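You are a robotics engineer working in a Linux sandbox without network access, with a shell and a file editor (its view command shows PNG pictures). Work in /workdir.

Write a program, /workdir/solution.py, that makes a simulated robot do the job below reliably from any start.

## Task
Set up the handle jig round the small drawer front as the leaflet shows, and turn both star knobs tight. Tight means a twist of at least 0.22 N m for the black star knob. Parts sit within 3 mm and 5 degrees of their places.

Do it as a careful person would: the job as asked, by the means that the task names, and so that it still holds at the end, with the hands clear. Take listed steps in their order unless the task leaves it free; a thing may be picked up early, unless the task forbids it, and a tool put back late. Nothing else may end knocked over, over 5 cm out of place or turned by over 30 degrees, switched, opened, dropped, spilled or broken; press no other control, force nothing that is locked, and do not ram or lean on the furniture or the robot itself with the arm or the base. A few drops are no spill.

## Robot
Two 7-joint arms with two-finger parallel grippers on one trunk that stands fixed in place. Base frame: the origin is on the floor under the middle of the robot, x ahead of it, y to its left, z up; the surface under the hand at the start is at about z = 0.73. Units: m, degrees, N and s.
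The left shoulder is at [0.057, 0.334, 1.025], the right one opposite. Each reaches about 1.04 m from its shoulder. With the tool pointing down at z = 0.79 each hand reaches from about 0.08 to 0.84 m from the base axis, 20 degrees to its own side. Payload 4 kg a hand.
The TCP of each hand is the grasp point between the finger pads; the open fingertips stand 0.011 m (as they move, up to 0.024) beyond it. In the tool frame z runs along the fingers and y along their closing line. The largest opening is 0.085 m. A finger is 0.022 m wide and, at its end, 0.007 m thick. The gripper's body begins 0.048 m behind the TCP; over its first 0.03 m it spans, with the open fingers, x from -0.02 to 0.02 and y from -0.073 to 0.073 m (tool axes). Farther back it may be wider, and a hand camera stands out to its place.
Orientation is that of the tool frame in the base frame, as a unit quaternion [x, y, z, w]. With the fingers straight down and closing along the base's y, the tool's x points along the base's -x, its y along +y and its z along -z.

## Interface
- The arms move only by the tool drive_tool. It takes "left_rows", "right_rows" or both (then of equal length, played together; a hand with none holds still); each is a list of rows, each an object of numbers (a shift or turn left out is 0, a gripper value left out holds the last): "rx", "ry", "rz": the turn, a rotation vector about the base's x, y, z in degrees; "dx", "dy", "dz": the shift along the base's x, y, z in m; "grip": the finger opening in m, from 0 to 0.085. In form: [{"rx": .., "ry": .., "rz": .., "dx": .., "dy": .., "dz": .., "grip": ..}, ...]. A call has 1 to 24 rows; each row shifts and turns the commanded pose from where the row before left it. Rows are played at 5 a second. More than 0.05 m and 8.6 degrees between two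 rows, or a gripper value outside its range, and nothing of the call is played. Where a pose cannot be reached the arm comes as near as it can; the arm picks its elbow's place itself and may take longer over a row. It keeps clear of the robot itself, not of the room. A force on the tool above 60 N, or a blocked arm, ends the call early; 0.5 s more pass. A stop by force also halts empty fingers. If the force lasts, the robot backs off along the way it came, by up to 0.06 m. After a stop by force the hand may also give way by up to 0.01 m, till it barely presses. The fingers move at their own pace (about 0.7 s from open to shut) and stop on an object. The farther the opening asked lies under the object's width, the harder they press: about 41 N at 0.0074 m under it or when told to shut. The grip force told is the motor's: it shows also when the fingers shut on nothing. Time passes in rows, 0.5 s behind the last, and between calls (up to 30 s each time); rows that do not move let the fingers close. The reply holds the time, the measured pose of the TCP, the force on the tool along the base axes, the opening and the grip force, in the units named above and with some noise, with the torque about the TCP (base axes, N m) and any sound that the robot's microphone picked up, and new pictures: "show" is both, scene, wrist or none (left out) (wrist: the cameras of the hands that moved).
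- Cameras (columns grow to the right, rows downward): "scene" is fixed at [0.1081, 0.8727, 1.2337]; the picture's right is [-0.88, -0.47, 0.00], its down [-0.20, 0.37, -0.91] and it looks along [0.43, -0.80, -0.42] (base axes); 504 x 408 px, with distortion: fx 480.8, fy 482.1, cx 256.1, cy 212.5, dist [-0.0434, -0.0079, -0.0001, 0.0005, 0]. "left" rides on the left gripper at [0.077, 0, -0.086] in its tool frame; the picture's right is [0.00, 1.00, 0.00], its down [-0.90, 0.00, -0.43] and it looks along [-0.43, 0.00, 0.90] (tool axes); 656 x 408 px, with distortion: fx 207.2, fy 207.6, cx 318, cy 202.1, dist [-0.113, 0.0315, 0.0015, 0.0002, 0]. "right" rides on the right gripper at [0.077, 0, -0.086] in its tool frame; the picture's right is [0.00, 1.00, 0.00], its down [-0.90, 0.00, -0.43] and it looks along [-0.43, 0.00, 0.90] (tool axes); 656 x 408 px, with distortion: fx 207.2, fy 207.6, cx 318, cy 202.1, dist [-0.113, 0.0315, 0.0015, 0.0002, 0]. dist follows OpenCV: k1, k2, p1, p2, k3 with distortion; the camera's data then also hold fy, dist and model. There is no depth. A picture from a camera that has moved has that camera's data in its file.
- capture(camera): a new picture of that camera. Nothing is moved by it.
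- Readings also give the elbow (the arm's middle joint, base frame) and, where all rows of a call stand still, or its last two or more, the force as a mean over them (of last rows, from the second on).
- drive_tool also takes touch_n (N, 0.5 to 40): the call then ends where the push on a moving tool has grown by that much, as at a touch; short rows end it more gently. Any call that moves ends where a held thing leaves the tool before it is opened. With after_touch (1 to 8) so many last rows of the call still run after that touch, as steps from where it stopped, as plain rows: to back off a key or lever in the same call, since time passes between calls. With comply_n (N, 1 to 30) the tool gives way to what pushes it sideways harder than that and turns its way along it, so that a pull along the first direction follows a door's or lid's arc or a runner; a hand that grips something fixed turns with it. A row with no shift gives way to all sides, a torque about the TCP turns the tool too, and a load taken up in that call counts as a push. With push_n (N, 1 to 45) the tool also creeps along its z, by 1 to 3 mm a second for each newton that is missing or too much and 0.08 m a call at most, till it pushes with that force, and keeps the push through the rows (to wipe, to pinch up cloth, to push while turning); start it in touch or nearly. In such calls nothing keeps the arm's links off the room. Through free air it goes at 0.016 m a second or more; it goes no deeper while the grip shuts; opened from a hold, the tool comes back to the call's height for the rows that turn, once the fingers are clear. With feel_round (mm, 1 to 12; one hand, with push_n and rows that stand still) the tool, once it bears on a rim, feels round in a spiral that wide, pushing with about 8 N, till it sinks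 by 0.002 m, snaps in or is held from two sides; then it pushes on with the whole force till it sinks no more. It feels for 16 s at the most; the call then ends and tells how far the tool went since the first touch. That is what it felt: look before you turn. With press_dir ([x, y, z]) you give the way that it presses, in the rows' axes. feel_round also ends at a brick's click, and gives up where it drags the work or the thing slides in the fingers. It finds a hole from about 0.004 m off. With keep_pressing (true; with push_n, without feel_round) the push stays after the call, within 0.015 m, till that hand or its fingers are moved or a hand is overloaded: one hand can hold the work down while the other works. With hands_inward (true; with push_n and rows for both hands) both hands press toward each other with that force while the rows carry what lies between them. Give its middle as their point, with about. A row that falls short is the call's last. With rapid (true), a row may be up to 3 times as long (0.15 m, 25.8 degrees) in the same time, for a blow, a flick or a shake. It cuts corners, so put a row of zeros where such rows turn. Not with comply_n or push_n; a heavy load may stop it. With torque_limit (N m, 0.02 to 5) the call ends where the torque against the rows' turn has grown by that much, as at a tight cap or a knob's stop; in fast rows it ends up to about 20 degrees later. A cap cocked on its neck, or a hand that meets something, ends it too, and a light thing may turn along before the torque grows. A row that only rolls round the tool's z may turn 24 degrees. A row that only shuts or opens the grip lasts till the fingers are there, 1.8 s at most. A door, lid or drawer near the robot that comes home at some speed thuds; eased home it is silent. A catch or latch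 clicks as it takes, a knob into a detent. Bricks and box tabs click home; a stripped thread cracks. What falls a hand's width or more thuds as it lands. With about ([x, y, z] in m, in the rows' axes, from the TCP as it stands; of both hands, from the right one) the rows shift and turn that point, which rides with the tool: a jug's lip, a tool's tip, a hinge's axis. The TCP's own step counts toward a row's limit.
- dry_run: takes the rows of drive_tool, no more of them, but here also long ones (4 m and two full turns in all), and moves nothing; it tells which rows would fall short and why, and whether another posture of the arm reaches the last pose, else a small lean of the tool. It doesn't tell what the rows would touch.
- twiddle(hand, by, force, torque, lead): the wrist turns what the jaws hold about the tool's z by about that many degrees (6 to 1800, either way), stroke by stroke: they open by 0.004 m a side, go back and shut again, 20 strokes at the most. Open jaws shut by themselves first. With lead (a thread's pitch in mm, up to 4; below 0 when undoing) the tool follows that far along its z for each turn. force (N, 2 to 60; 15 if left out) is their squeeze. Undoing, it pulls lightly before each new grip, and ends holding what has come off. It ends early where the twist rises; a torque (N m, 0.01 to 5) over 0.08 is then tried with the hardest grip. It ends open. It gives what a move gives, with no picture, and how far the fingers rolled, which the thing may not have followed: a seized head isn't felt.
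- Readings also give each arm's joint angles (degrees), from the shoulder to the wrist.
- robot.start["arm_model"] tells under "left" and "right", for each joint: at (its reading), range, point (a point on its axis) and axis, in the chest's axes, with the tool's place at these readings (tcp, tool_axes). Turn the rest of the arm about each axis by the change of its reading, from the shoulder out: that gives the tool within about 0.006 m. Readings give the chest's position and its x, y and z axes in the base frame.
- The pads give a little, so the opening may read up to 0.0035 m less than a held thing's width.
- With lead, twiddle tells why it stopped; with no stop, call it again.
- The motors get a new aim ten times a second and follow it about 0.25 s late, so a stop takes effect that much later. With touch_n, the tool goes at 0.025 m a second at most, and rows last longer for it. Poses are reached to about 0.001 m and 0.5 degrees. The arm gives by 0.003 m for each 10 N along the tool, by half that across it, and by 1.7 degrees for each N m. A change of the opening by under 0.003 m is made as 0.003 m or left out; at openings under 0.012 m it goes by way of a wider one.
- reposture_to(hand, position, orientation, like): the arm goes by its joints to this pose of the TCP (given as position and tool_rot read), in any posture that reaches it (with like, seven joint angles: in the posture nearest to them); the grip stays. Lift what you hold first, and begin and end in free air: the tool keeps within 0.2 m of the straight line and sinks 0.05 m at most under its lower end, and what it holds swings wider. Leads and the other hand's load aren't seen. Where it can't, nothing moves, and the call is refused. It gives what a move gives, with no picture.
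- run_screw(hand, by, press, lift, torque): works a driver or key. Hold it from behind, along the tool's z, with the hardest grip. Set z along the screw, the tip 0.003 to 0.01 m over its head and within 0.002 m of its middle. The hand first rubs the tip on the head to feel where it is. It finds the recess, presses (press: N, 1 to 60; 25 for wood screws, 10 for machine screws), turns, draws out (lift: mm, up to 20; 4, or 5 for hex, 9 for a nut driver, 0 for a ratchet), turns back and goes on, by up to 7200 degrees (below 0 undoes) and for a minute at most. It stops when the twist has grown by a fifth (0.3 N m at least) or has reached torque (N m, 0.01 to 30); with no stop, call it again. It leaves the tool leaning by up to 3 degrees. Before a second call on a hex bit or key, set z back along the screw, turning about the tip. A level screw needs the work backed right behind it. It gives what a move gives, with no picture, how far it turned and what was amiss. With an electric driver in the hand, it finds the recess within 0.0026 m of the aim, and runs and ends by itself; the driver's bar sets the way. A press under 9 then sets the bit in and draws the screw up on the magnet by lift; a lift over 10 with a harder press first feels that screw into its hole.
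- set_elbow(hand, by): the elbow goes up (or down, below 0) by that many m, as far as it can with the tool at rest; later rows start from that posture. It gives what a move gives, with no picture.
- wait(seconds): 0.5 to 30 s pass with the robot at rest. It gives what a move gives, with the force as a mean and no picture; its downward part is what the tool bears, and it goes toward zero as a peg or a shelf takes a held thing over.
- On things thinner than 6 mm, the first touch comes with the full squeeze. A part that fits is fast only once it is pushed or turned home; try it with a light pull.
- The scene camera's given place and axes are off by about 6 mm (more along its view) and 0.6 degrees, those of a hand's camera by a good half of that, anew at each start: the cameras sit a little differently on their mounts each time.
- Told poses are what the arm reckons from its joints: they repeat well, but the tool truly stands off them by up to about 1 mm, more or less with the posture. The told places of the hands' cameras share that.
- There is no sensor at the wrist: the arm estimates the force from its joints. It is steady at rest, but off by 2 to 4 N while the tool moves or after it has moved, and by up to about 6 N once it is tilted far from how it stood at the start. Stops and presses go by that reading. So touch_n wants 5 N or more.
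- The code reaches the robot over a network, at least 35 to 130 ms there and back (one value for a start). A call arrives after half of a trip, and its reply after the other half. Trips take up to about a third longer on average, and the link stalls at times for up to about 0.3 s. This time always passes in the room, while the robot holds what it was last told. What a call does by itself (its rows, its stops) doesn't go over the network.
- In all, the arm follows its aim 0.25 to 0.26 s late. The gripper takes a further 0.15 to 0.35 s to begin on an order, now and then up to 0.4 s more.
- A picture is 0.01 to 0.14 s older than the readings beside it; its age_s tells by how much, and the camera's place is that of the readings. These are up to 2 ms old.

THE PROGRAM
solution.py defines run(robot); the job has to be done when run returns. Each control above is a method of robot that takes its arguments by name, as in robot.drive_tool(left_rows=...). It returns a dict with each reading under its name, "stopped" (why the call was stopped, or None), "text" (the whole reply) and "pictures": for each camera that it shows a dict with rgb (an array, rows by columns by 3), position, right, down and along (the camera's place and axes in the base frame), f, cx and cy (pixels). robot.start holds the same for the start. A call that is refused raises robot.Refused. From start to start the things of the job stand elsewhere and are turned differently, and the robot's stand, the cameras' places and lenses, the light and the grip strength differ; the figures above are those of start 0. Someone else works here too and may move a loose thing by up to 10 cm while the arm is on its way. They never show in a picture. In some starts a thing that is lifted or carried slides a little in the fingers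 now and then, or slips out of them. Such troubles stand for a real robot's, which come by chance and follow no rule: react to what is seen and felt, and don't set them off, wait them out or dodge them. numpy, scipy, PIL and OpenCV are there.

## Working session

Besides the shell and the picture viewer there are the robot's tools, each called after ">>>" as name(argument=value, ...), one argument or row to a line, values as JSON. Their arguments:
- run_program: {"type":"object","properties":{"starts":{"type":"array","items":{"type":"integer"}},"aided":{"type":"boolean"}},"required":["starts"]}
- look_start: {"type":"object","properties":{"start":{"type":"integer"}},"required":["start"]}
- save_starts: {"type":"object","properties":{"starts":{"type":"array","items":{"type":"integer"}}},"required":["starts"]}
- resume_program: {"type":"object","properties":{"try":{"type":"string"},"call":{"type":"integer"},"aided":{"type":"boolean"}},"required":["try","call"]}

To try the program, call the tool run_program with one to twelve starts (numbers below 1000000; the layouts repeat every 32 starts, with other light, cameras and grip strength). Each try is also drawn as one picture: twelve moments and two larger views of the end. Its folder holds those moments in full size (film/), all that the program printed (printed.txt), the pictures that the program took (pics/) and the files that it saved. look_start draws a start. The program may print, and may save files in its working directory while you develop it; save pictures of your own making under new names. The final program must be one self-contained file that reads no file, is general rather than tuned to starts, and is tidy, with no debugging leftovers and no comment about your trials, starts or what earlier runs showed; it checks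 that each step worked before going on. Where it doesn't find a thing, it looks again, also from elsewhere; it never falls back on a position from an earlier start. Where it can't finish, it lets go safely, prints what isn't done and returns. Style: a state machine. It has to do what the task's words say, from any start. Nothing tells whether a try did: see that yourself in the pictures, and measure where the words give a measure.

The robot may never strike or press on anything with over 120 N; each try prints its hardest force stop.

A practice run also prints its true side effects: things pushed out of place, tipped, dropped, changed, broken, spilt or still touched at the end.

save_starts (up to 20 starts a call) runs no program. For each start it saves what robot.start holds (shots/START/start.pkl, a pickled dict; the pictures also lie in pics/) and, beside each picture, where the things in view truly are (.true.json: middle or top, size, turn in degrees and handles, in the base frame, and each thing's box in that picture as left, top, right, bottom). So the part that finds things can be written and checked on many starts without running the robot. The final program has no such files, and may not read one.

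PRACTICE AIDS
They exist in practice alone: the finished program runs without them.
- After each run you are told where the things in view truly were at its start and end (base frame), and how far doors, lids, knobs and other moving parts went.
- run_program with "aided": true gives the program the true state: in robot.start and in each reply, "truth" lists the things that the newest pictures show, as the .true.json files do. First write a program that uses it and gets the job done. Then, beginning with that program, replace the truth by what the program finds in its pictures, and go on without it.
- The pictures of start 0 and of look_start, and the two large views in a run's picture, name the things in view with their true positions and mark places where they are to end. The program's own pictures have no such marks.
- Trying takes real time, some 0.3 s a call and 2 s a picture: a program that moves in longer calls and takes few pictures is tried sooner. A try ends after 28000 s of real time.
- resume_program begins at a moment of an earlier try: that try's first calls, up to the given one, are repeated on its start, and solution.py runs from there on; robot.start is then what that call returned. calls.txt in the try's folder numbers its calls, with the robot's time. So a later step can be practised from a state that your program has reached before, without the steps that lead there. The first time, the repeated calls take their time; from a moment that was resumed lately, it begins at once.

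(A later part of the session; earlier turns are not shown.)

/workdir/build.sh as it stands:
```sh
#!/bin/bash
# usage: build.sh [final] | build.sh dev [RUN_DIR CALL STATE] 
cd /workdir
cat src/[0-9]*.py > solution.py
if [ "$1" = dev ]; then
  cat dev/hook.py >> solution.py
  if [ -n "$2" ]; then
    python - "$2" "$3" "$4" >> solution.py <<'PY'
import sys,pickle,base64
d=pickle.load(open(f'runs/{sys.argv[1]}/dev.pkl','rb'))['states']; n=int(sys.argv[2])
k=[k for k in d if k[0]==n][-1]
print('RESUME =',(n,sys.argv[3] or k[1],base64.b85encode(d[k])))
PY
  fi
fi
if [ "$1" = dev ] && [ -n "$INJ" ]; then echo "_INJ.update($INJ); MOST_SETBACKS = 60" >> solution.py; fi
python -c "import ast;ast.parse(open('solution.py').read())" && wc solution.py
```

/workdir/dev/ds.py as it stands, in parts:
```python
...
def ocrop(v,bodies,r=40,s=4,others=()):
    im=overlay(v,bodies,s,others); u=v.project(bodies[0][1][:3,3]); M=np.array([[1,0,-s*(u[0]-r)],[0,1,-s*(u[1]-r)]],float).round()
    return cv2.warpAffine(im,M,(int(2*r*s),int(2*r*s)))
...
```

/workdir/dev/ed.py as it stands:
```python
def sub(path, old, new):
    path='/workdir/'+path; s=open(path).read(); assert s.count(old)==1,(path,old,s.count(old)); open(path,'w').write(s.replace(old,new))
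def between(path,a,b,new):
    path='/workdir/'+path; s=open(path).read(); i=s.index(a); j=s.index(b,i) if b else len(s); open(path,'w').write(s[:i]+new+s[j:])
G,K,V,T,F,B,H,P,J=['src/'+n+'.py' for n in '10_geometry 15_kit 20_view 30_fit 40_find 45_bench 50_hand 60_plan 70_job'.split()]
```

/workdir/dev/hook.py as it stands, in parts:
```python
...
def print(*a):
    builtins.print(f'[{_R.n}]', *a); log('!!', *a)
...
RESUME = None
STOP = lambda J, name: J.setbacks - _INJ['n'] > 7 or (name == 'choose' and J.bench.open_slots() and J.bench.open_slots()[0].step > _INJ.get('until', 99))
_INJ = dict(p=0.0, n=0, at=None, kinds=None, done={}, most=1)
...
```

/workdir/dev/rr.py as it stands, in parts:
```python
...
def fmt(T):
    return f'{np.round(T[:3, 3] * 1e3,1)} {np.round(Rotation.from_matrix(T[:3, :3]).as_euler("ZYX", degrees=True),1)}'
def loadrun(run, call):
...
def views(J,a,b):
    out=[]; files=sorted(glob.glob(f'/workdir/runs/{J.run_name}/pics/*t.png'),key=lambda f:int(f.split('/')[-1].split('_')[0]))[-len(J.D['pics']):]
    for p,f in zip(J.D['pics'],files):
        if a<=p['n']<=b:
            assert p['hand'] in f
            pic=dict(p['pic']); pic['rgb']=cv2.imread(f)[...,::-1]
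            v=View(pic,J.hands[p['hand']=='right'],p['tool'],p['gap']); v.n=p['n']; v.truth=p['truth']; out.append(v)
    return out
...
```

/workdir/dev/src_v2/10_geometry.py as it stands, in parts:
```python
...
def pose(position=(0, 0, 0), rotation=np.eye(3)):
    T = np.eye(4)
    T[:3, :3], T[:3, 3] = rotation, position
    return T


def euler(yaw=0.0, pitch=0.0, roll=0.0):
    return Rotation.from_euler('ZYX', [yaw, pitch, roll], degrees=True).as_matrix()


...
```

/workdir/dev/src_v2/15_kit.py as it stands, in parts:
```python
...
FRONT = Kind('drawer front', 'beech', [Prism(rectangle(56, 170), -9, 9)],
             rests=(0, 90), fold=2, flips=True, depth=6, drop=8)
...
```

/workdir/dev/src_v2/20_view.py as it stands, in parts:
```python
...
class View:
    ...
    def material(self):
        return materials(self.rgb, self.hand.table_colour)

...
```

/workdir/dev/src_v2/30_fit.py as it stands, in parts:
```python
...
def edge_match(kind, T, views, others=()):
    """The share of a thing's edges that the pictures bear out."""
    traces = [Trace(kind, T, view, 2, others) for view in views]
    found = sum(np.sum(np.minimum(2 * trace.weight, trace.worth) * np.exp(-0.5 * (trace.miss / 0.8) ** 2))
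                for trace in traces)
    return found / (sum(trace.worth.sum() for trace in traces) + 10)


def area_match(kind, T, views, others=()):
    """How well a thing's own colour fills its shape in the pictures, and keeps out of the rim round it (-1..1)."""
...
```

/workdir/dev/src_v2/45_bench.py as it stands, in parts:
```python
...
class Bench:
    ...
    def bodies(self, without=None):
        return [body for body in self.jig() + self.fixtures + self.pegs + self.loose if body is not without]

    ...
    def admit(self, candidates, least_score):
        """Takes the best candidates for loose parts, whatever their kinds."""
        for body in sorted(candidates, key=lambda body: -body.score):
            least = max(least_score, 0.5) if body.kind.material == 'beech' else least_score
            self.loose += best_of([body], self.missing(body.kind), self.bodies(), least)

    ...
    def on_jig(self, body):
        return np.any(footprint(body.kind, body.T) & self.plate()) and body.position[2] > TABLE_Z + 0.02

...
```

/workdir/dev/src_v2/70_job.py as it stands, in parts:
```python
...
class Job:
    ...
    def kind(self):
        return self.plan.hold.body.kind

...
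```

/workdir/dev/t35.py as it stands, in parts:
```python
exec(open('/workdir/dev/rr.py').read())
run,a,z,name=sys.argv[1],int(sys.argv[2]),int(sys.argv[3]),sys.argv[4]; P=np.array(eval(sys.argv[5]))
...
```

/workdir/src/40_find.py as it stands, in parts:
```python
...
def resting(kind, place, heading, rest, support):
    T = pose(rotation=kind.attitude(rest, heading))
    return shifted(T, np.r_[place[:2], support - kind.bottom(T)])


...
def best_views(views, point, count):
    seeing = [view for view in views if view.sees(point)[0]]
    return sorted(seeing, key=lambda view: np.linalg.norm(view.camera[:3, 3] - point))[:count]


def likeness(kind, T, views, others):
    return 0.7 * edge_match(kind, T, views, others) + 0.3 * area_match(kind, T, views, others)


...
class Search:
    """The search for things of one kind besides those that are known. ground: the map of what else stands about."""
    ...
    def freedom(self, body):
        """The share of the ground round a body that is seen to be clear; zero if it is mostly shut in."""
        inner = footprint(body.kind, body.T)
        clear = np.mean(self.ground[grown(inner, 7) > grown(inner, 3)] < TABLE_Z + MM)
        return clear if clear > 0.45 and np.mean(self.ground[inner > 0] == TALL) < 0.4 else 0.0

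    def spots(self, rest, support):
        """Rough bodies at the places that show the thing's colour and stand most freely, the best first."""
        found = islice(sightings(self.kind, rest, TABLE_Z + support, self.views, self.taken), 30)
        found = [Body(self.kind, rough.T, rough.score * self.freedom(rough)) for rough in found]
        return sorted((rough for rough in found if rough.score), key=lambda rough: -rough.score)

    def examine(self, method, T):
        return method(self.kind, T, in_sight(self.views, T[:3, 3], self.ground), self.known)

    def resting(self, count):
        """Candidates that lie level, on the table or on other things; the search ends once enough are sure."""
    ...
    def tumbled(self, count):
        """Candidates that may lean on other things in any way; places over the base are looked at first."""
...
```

View /workdir/v/f0.png

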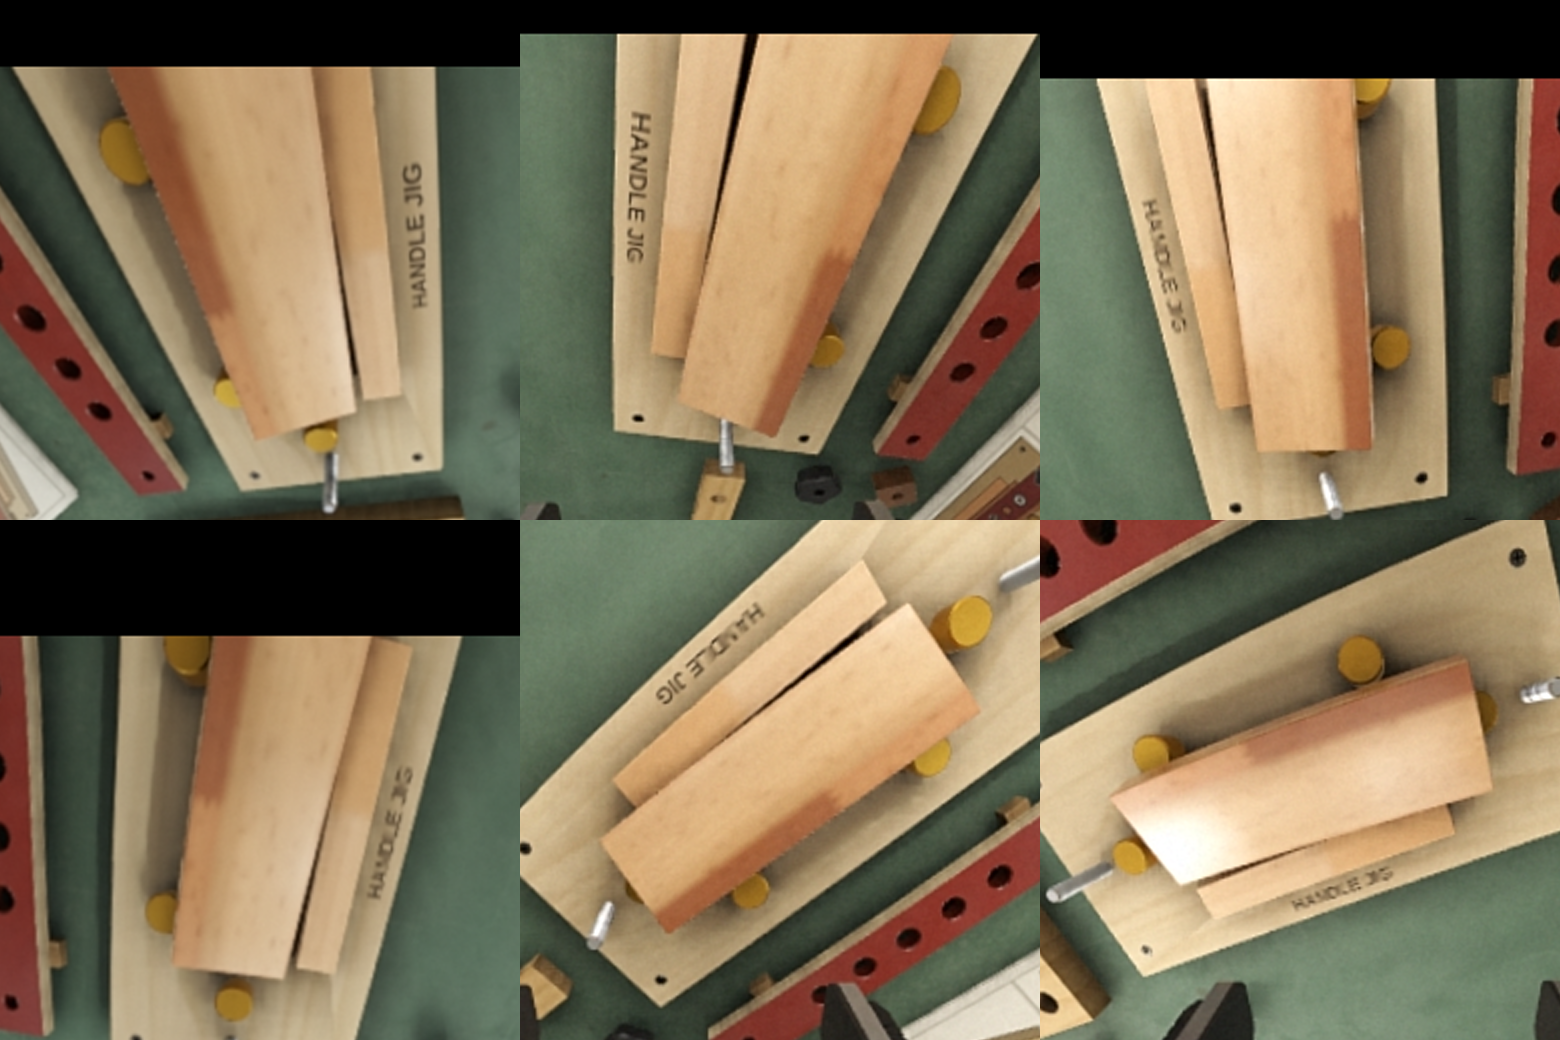

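View /workdir/v/f11.png

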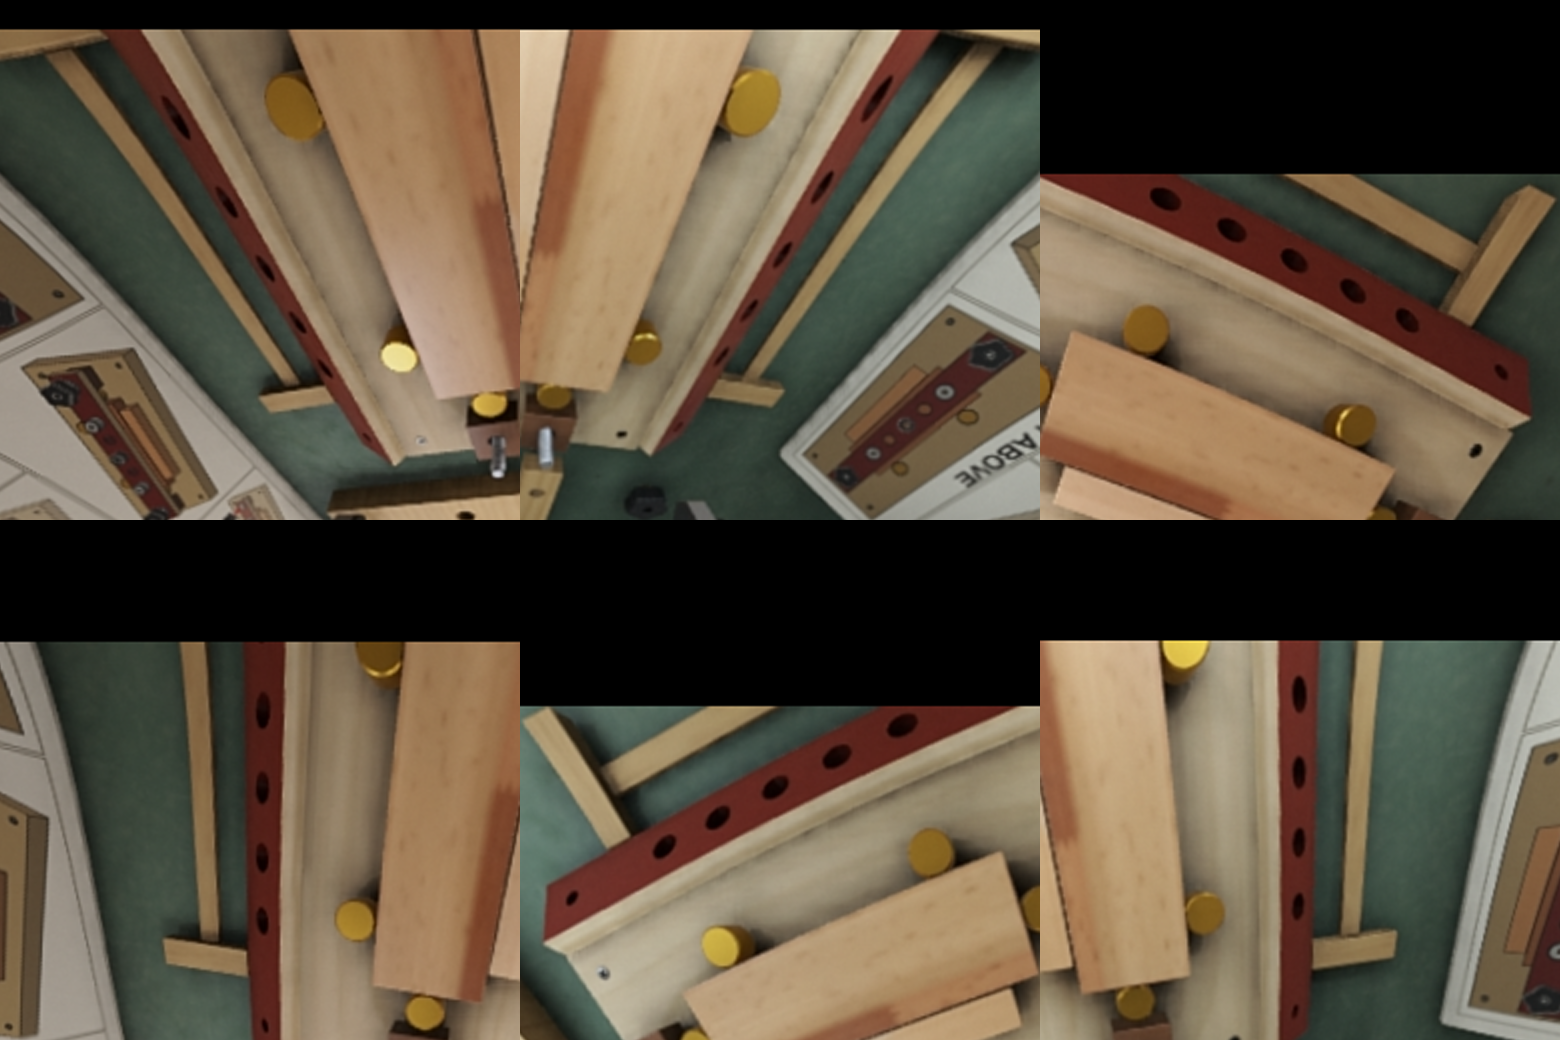

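```bash
cd /workdir && awk '/^== nudge/{f=1} /^== survey/{f=0} f' runs/052_start11/log.txt | cut -c1-210 | head -70; cat > dev/t36.py <<'E'
exec(open('/workdir/dev/rr.py').read())
J=loadrun('052_start0',556); V=views(J,453,556); b=J.bench
for x in b.loose: print(x.kind.name,round(x.score,2),fmt(x.T))
S=Search(FRONT,V,b.bodies(),b.ground)
for x in S.resting(1): print('rest',round(x.score,2),fmt(x.T))
for sup in np.arange(0,0.074,0.008):
    for r in S.spots(0,sup)[:2]: print(round(sup,3),round(r.score,2),fmt(r.T))
print('tumbled',[(round(x.score,2),fmt(x.T)) for x in S.tumbled(1)])
x=S.examine(identify_tumbled,pose([0.591,0.051,0.775],euler(-3))); print('direct',x.score,fmt(x.T),S.freedom(x))
vs=best_views(V,x.position,6)
print(likeness(FRONT,x.T,vs,b.bodies()),edge_match(FRONT,x.T,vs,b.bodies()),area_match(FRONT,x.T,vs))
ims=[ocrop(v,[(FRONT,x.T)],130,2,b.bodies()) for v in vs]
ms=[cv2.resize(np.dstack([v.material['beech']]*3),(520,323)) for v in vs[:3]]
cv2.imwrite('v/f0b.png',np.vstack([np.hstack(ims[:3]),np.hstack(ims[3:]),np.hstack(ms)])[...,::-1])
E
python dev/t36.py
```

```text
== nudge @498 912s
   > plan_route 5 z1020
  499 t917 l 12  [679.1  61.8 824.2] [ 0.2  0.1 89.9] F[ 0.1 -1.   0.1] g85.3 E[ 402  183 1218]  
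  500 t919 l 2  [678.8  62.1 824.4] [ 0.2  0.1 89.9] F[-1.   0.6 -0.1] g54.5 E[ 403  183 1220]  
  501 t922 l 12 {'touch_n': 7.0} [678.8  62.  779.5] [ 0.2  0.2 89.8] F[-0.3 -0.7  1.2] g54.5 E[ 411  180 1201]  
  502 t924 l 2  [680.2  59.8 793.9] [-0.2 -0.4 89.8] F[-6.9  0.6 18.1] g0.0 E[ 407  182 1209]  
  503 t925 l 2  [680.4  59.9 793.4] [-0.2 -0.4 89.8] F[-0.6 -1.3 -0.2] g8.0 E[ 407  182 1209]  
  504 t927 l 4  [678.6  62.4 824.9] [ 0.   0.2 89.8] F[-0.2  0.2 -0.1] g8.0 E[ 403  185 1219]  
!! The guide bar could not be taken as it lay.
== nudge @607 1222s
   > plan_route 5 z1020
  608 t1121 l 13  [677.   30.3 822.9] [ 0.1  0.2 89.8] F[-1.6  1.5 -0.7] g85.3 E[ 402  164 1203]  
  609 t1122 l 2  [677.2  30.9 823.5] [ 0.1  0.2 89.8] F[-1.2 -0.9  0.8] g54.0 E[ 403  165 1203]  
  610 t1125 l 12 {'touch_n': 7.0} [676.4  31.3 778.8] [-0.2  0.1 90.3] F[ 0.1 -0.9 -0.8] g54.0 E[ 406  159 1190]  
  611 t1128 l 2  [675.9  29.3 791.7] [-0.1  0.2 90.2] F[-0.7  0.8 -1.6] g0.0 E[ 405  158 1194] stopped in row 2 (left hand): the held thing left the tool; the commanded pose is now the measured one stopped in r
  612 t1129 l 2  [676.6  29.1 792. ] [-0.2 -0.  90.2] F[ 1.2 -0.7 -1.3] g8.0 E[ 405  158 1194]  
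  613 t1130 l 4  [677.   29.2 838.1] [-0.2 -0.  90.2] F[-0.9  0.3 -0.2] g8.0 E[ 398  163 1211]  
!! The guide bar could not be taken as it lay.
== nudge @716 1460s
   > plan_route 5 z1020
  717 t1328 r 14  [675.8  53.2 825.2] [ 15.1  -0.1 -89.7] F[-0.3 -0.5 -0.3] g85.3 E[ 413 -183 1200]  
  718 t1330 r 2  [675.7  53.3 825.1] [ 15.1  -0.1 -89.7] F[-0.3  0.  -0.1] g54.5 E[ 413 -183 1200]  
  719 t1333 r 12 {'touch_n': 7.0} [675.8  53.1 779.1] [ 15.   -0.1 -89.8] F[-0.4  0.4 -0.2] g54.5 E[ 421 -181 1181]  
  720 t1335 r 2  [672.2  56.7 792.6] [ 15.5   0.4 -89.9] F[-11.3  -2.5  14.5] g0.0 E[ 419 -181 1186]  
  721 t1337 r 2  [672.2  56.9 792.6] [ 15.5   0.4 -89.9] F[-0.8 -0.5 -0.9] g8.0 E[ 419 -181 1187]  
  722 t1338 r 4  [675.7  52.9 824.9] [ 15.    0.1 -89.8] F[ 0.3 -0.2 -1.8] g8.0 E[ 413 -183 1199]  
!! The guide bar could not be taken as it lay.
== nudge @822 1656s
   > plan_route 5 z1020
  823 t1534 l 12  [678.7  60.7 823. ] [ 0.4  0.1 89.8] F[-0.8  0.3  0.1] g85.3 E[ 411  199 1217]  
  824 t1535 l 2  [678.5  61.2 823. ] [ 0.3 -0.  89.8] F[-1.4  0.4 -1. ] g54.0 E[ 409  199 1218]  
  825 t1538 l 12 {'touch_n': 7.0} [678.3  61.4 778.8] [ 0.1  0.1 90.2] F[ 0.  -1.4 -0.5] g54.0 E[ 419  197 1200]  
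  826 t1540 l 2  [679.7  58.7 794. ] [-0.2 -0.4 90.2] F[-7.9  1.9 18.2] g0.0 E[ 416  198 1207]  
  827 t1542 l 2  [679.8  58.7 793.8] [-0.2 -0.4 90.2] F[-2.1 -0.5  0.7] g8.0 E[ 415  198 1206]  
  828 t1544 l 4  [678.2  61.4 823.8] [-0.1 -0.2 90.2] F[-0.2 -0.8 -0.8] g8.0 E[ 410  202 1221]  
!! The guide bar could not be taken as it lay.
== nudge @926 1845s
   > plan_route 5 z1020
  927 t1732 l 12  [677.6  93.5 826.5] [-7.5 -0.  90.1] F[-0.3 -1.4 -1. ] g85.3 E[ 404  241 1248]  
  928 t1734 l 2  [677.   91.9 825.4] [-7.5 -0.  90. ] F[-1.4 -1.7  0.7] g53.2 E[ 405  240 1248]  
  929 t1737 l 12 {'touch_n': 7.0} [677.5  92.5 780.8] [-7.4  0.1 90.1] F[ 0.  -0.7  0.4] g53.2 E[ 417  238 1228]  
  930 t1739 l 2  [678.6  92.9 783.9] [-7.4 -0.2 90.1] F[ 0.2 -0.7  5.5] g0.0 E[ 416  238 1229]  
  931 t1741 l 2  [678.4  92.9 783.5] [-7.6 -0.2 90.1] F[ 1.3 -0.7  4.3] g8.4 E[ 415  239 1229]  
  932 t1742 l 4  [676.9  93.1 826. ] [-7.5  0.1 90.1] F[-0.5 -1.4  0.7] g8.0 E[ 406  242 1248]  
!! The guide bar could not be taken as it lay.
== nudge @1030 2026s
   > plan_route 5 z1020
  1031 t1932 l 13  [678.2  28.3 822.8] [ 0.   0.2 89.9] F[-1.3  0.  -0.4] g85.3 E[ 397  150 1201]  
  1032 t1934 l 2  [678.2  28.8 823.2] [ 0.   0.2 89.9] F[-1.4 -1.1  0.6] g54.0 E[ 397  150 1202]  
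  1033 t1937 l 12 {'touch_n': 7.0} [677.7  28.6 777.9] [ 0.   0.2 89.9] F[-0.1 -0.7 -0.3] g54.0 E[ 403  145 1184]  
  1034 t1938 l 2  [676.8  26.  792.9] [-0.2  0.1 89.8] F[-11.2   1.9  19.4] g0.0 E[ 400  147 1190]  
  1035 t1940 l 2  [677.4  26.  792.1] [ 0.   0.2 89.9] F[-1.7 -1.3 -0.6] g8.0 E[ 401  147 1189]  
  1036 t1942 l 4  [677.6  28.6 823.7] [ 0.   0.2 89.9] F[-1.   0.8  0.2] g8.0 E[ 396  151 1202]  
!! The guide bar could not be taken as it lay.
== nudge @1136 2179s
   > plan_route 5 z1020
  1137 t2133 r 14  [677.4  21.1 825.1] [ 15.   -0.3 -90.2] F[-0.2  0.1 -0.5] g85.3 E[ 400 -175 1218]  
  1138 t2136 r 2  [676.8  22.1 825.4] [ 15.1  -0.3 -90. ] F[ 0.5 -0.5 -0.5] g48.4 E[ 399 -175 1220]  
  1139 t2139 r 12 {'touch_n': 7.0} [676.1  22.4 779.3] [ 15.1  -0.2 -90.2] F[ 0.4 -0.4  0.4] g48.4 E[ 408 -172 1200]  
  1140 t2141 r 2  [675.9  24.  789.6] [ 15.3  -0.  -90.1] F[-6.5 -2.5 12.3] g13.2 E[ 407 -173 1202]  
  1141 t2144 r 2  [676.6  23.1 790.1] [ 15.    0.1 -90.2] F[ 1.   0.1 -0.6] g20.8 E[ 407 -173 1202]  
  1142 t2146 r 4  [676.4  22.5 823.5] [ 15.    0.1 -90.2] F[0.3 0.7 0. ] g20.8 E[ 401 -175 1217]  
!! The guide bar could not be taken as it lay.
== nudge @1242 2330s
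   > plan_route 5 z1020
  1243 t2344 r 15  [675.   83.3 824.7] [ 14.9   0.2 -90. ] F[ 0.   0.  -0.5] g85.3 E[ 414 -162 1177]  
  1244 t2346 r 2  [674.9  84.7 825.2] [ 14.9   0.3 -89.8] F[-0.4 -0.2 -0.6] g54.0 E[ 414 -160 1177]  
  1245 t2349 r 12 {'touch_n': 7.0} [674.2  84.4 778.4] [ 15.   -0.1 -89.8] F[ 0.1 -0.5 -1. ] g54.0 E[ 419 -160 1162]  
  1246 t2351 r 2  [678.5  85.  787.9] [ 15.4  -1.  -89.7] F[2.7 0.  7.2] g13.6 E[ 417 -162 1168]  
  1247 t2353 r 2  [679.3  84.8 787.9] [ 15.4  -1.1 -89.8] F[ 0.2 -0.7  0.1] g21.6 E[ 417 -162 1168]  
guide bar 0.67 [724.4  61.1 746.3] [-0.1 -0.  -0. ]
star knob 0.87 [ 680.  -137.4  740.5] [61.9 -0.   0. ]
star knob 0.81 [ 800.9 -254.2  740.5] [39.9  0.  -0. ]
spacer block 0.8 [ 805.  -316.3  739.5] [66.4 -0.  -0. ]
spacer block 0.79 [ 750.5 -135.6  739.5] [33.4 -0.  -0. ]
washer 0.83 [734.1 356.2 766. ] [-0. -0.  0.]
washer 0.82 [734.1 296.1 766. ] [-0. -0.  0.]
silver bush 0.89 [454.3 179.8 741.5] [ 0. -0. -0.]
silver bush 0.86 [454.9 318.7 741.5] [ 0. -0. -0.]
black bush 0.68 [430.2 270.6 741.5] [-6. -0.  0.]
rest 0.0 [592.  24. 739.] [176.2   0.    0. ]
rest 0.31 [ 590.1 -199.   739. ] [-0.  0.  0.]
rest 0.0 [600. 116. 739.] [172.5   0.    0. ]
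rest 0.0 [568. 484. 739.] [90.  0.  0.]
rest 0.03 [609.5  57.9 758. ] [-95.6  90.   86.9]
rest 0.26 [ 606.6 -199.7  758. ] [ 0.6 90.   0. ]
rest 0.0 [572.  22. 758.] [ 0. 90.  0.]
rest 0.0 [610. 144. 758.] [ 0. 90.  0.]
rest 0.33 [589.9  51.1 774.1] [177.   0.   0.]
rest 0.0 [ 594. -202.  763.] [0. 0. 0.]
rest 0.18 [594.9 147.4 768.1] [177.1   0.    0. ]
rest 0.09 [571.9 -39.5 763. ] [164.5   0.    0. ]
rest 0.18 [598.3  54.5 780.5] [172.8  90.    0. ]
rest 0.11 [627.9 266.9 779.7] [-96.1  90.  174.3]
rest 0.09 [569.4  37.2 781.6] [-179.9   90.  -178.5]
rest 0.11 [498.6 281.9 783.8] [-10.1  90.   -9.9]
rest 0.0 [594.  66. 751.] [176.2   0.    0. ]
rest 0.2 [ 590.1 -197.8  751.1] [-2.  0.  0.]
rest 0.0 [580. -26. 751.] [172.5   0.    0. ]
rest 0.02 [565.9 483.6 748.5] [98.9 -0.   0. ]
rest 0.0 [600.  52. 770.] [172.5  90.    0. ]
rest 0.07 [611.9 260.5 769.5] [ -40.9   90.  -130.3]
rest 0.0 [572.  32. 770.] [ 0. 90.  0.]
rest 0.0 [606. 146. 770.] [ 0. 90.  0.]
rest 0.37 [589.   51.6 777.2] [177.4   1.4   1.4]
rest 0.0 [ 608. -204.  781.] [0. 0. 0.]
rest 0.21 [593.1 145.7 775.3] [178.   0.  -0.]
rest 0.11 [574.5 -38.7 781. ] [ 1.8 -0.   0. ]
rest 0.17 [587.5  58.5 800.2] [164.7  90.    0. ]
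rest 0.0 [622. 256. 800.] [90. 90.  0.]
rest 0.17 [571.8  60.8 800.3] [-164.3   87.8 -161.3]
rest 0.0 [ 778. -122.  800.] [ 0. 90.  0.]
rest 0.0 [588.  54. 794.] [176.2   0.    0. ]
rest 0.0 [ 612. -206.  794.] [0. 0. 0.]
rest 0.0 [596. 146. 794.] [176.2   0.    0. ]
rest 0.0 [584. -40. 794.] [0. 0. 0.]
rest 0.0 [586.  60. 813.] [168.8  90.    0. ]
rest 0.0 [ 770. -120.  813.] [ 0. 90.  0.]
rest 0.0 [782.  -6. 813.] [168.8  90.    0. ]
rest 0.0 [572.  72. 813.] [ 0. 90.  0.]
0.0 0.42 [592.  24. 739.] [176.2   0.    0. ]
0.0 0.39 [ 594. -206.  739.] [0. 0. 0.]
0.008 0.43 [594.  48. 747.] [176.2   0.    0. ]
0.008 0.39 [ 594. -202.  747.] [0. 0. 0.]
0.016 0.45 [592.  50. 755.] [176.2   0.    0. ]
0.016 0.39 [ 596. -202.  755.] [0. 0. 0.]
0.024 0.47 [592.  52. 763.] [176.2   0.    0. ]
0.024 0.36 [ 594. -202.  763.] [0. 0. 0.]
0.032 0.49 [590.  52. 771.] [176.2   0.    0. ]
0.032 0.29 [ 596. -202.  771.] [0. 0. 0.]
0.04 0.48 [588.  52. 779.] [176.2   0.    0. ]
0.04 0.26 [ 606. -204.  779.] [0. 0. 0.]
0.048 0.46 [588.  52. 787.] [176.2   0.    0. ]
0.048 0.23 [ 610. -204.  787.] [3.7 0.  0. ]
0.056 0.43 [588.  54. 795.] [176.2   0.    0. ]
0.056 0.23 [ 612. -204.  795.] [0. 0. 0.]
0.064 0.42 [592.  54. 803.] [0. 0. 0.]
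0.064 0.22 [622. 242. 803.] [90.  0.  0.]
0.072 0.41 [592.  56. 811.] [0. 0. 0.]
0.072 0.25 [618. 240. 811.] [90.  0.  0.]
tumbled [(np.float64(0.49), '[590.2  51.4 775.3] [177.7  16.3   3.3]'), (np.float64(0.49), '[590.2  51.4 775.3] [177.7  16.3   3.3]'), (np.float64(0.49), '[590.2  51.4 775.3] [177.7  16.3   3.3]')]
direct 0.4862841229271429 [590.2  51.4 775.3] [ -2.3 -16.3  -3.3] 1.0
0.5462841229271429 0.6910629097017711 0.20846695378634372<sys>:0: UserWarning: Gimbal lock detected. Setting third angle to zero since it is not possible to uniquely determine all angles.
```

```bash
cd /workdir && cat > /tmp/e3.py <<'E'
exec(open('/workdir/dev/ed.py').read())
sub(B,'''        """Takes the best candidates for loose parts, whatever their kinds."""
''','''        """Takes the best candidates for loose parts, whatever their kinds; off the jig, other wood may pass for beech."""
''')
sub(B,"if body.kind.material == 'beech' else least_score","if body.kind.material == 'beech' and not self.on_jig(body) else least_score")
E
python /tmp/e3.py; awk 'length>120{print FILENAME": "FNR": "$0}' src/*.py; python - <<'E'
exec(open('/workdir/dev/ed.py').read())
sub(B,'''"""Takes the best candidates for loose parts, whatever their kinds; off the jig, other wood may pass for beech."""''','''"""Takes the best candidates for loose parts, whatever their kinds."""''')
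sub(B,"            least = max(least_score, 0.5) if body.kind.material == 'beech' and not self.on_jig(body) else least_score\n","""            # Off the jig there is other wood that may pass for beech.
            doubtful = body.kind.material == 'beech' and not self.on_jig(body)
            least = max(least_score, 0.5) if doubtful else least_score
""")
E
awk 'length>120{print FILENAME": "FNR": "$0}' src/*.py; ./build.sh dev 052_start0 452 survey
```

```text
src/45_bench.py: 31:         """Takes the best candidates for loose parts, whatever their kinds; off the jig, other wood may pass for beech."""
  2079  13269 121159 solution.py
```

>>> resume_program(
  try="052_start0",
  call=452,
  aided=true,
)

```text
start 0: the program ran to its end; ended at 1959 s after 450 calls; force stops 0; side effects: none; picture: runs/053_start0/film.png
truly, at the start (base frame, m): brass dog middle [0.433, 0.217, 0.747], turned 97.0 degrees; brass dog middle [0.355, 0.353, 0.747], turned -34.0 degrees; brass dog middle [0.746, 0.406, 0.747], turned -141.0 degrees; brass dog middle [0.434, 0.057, 0.747], turned -116.0 degrees; silver drill bush middle [0.456, 0.318, 0.741], turned 78.0 degrees; silver drill bush middle [0.455, 0.179, 0.741], turned 7.0 degrees; black drill bush middle [0.431, 0.27, 0.741], turned -174.0 degrees; small drawer front middle [0.46, -0.165, 0.739], turned -166.0 degrees; dowelled fence middle [0.603, -0.21, 0.749], turned -90.0 degrees; red guide bar middle [0.725, 0.06, 0.746], turned -90.0 degrees; spacer block middle [0.806, -0.317, 0.739], turned 66.0 degrees; thick washer middle [0.735, 0.355, 0.766], turned -90.0 degrees; spacer block middle [0.751, -0.136, 0.739], turned -57.0 degrees; thick washer middle [0.735, 0.295, 0.766], turned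 -90.0 degrees; black star knob middle [0.681, -0.138, 0.74], turned 97.0 degrees; black star knob middle [0.802, -0.254, 0.74], turned 76.0 degrees
truly, at the end (base frame, m): brass dog middle [0.629, 0.005, 0.753], turned -175.0 degrees; brass dog middle [0.629, 0.115, 0.753], turned -34.0 degrees; silver drill bush middle [0.589, -0.005, 0.785], turned 41.0 degrees; silver drill bush middle [0.59, 0.123, 0.785], turned 4.0 degrees; black drill bush middle [0.591, 0.059, 0.785], turned 155.0 degrees; small drawer front middle [0.591, 0.06, 0.763], turned -90.0 degrees; dowelled fence middle [0.551, 0.06, 0.756], turned -90.0 degrees; red guide bar middle [0.59, 0.059, 0.779], turned -90.0 degrees; spacer block middle [0.591, -0.066, 0.763], turned 0.0 degrees; thick washer middle [0.589, -0.065, 0.786], turned -123.0 degrees; spacer block middle [0.591, 0.186, 0.763], turned 0.0 degrees; thick washer middle [0.589, 0.185, 0.786], turned -99.0 degrees; black star knob middle [0.59, -0.065, 0.799], turned 67.0 degrees; black star knob middle [0.59, 0.185, 0.799], turned 148.0 degrees; brass knob middle [0.51, 0.485, 0.753], turned 90.0 degrees; dark drawer middle [0.53, 0.553, 0.774], turned -90.0 degrees
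[564] The fingers did not close on the drawer front.
[902] The jig is set up and both knobs are tight.
902 calls, 145 pics, 506s
```

```bash
cd /workdir && ./build.sh dev 052_start11 1248 survey
```

```text
  2079  13269 121058 solution.py
```

>>> resume_program(
  try="052_start11",
  call=1248,
  aided=true,
)

```text
start 11: the program ran to its end; ended at 3242 s after 301 calls; force stops 0; side effects: none; picture: runs/054_start11/film.png
truly, at the start (base frame, m): brass dog middle [0.411, 0.121, 0.747], turned 52.0 degrees; brass dog middle [0.477, 0.057, 0.747], turned -151.0 degrees; brass dog middle [0.312, 0.264, 0.747], turned 29.0 degrees; brass dog middle [0.728, 0.416, 0.747], turned 125.0 degrees; silver drill bush middle [0.476, 0.146, 0.741], turned 32.0 degrees; silver drill bush middle [0.492, 0.101, 0.741], turned -153.0 degrees; black drill bush middle [0.45, 0.212, 0.741], turned 151.0 degrees; small drawer front middle [0.448, -0.16, 0.739], turned 165.0 degrees; dowelled fence middle [0.859, -0.206, 0.746], turned -110.0 degrees; red guide bar middle [0.725, 0.06, 0.746], turned -90.0 degrees; spacer block middle [0.61, -0.114, 0.739], turned -69.0 degrees; thick washer middle [0.735, 0.355, 0.766], turned -90.0 degrees; spacer block middle [0.525, -0.368, 0.739], turned 176.0 degrees; thick washer middle [0.735, 0.295, 0.766], turned -90.0 degrees; black star knob middle [0.704, -0.17, 0.74], turned 156.0 degrees; black star knob middle [0.74, -0.262, 0.74], turned 122.0 degrees
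truly, at the end (base frame, m): brass dog middle [0.629, 0.115, 0.753], turned 56.0 degrees; brass dog middle [0.628, 0.005, 0.753], turned -163.0 degrees; silver drill bush middle [0.591, 0.125, 0.785], turned 37.0 degrees; silver drill bush middle [0.591, -0.003, 0.785], turned -164.0 degrees; black drill bush middle [0.591, 0.061, 0.785], turned 140.0 degrees; small drawer front middle [0.59, 0.06, 0.763], turned 90.0 degrees; dowelled fence middle [0.551, 0.06, 0.756], turned -90.0 degrees; red guide bar middle [0.591, 0.061, 0.779], turned 90.0 degrees; spacer block middle [0.591, 0.184, 0.763], turned -89.0 degrees; spacer block middle [0.591, -0.064, 0.763], turned -180.0 degrees; thick washer middle [0.59, -0.065, 0.786], turned -122.0 degrees; black star knob middle [0.59, -0.065, 0.799], turned 156.0 degrees; black star knob middle [0.59, 0.185, 0.799], turned 150.0 degrees; brass knob middle [0.51, 0.485, 0.753], turned 90.0 degrees; dark drawer middle [0.53, 0.553, 0.774], turned -90.0 degrees; brass knob middle [0.56, 0.485, 0.753], turned 90.0 degrees
[1549] The jig is set up and both knobs are tight.
1549 calls, 88 pics, 412s
```

```bash
cd /workdir && sed -i "s/J.setbacks - _INJ\['n'\] > 7/J.setbacks - _INJ['n'] > 14/" dev/hook.py && INJ="p=0.4, late=0.4" ./build.sh dev
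```

```text
  2079  13269 108210 solution.py
```

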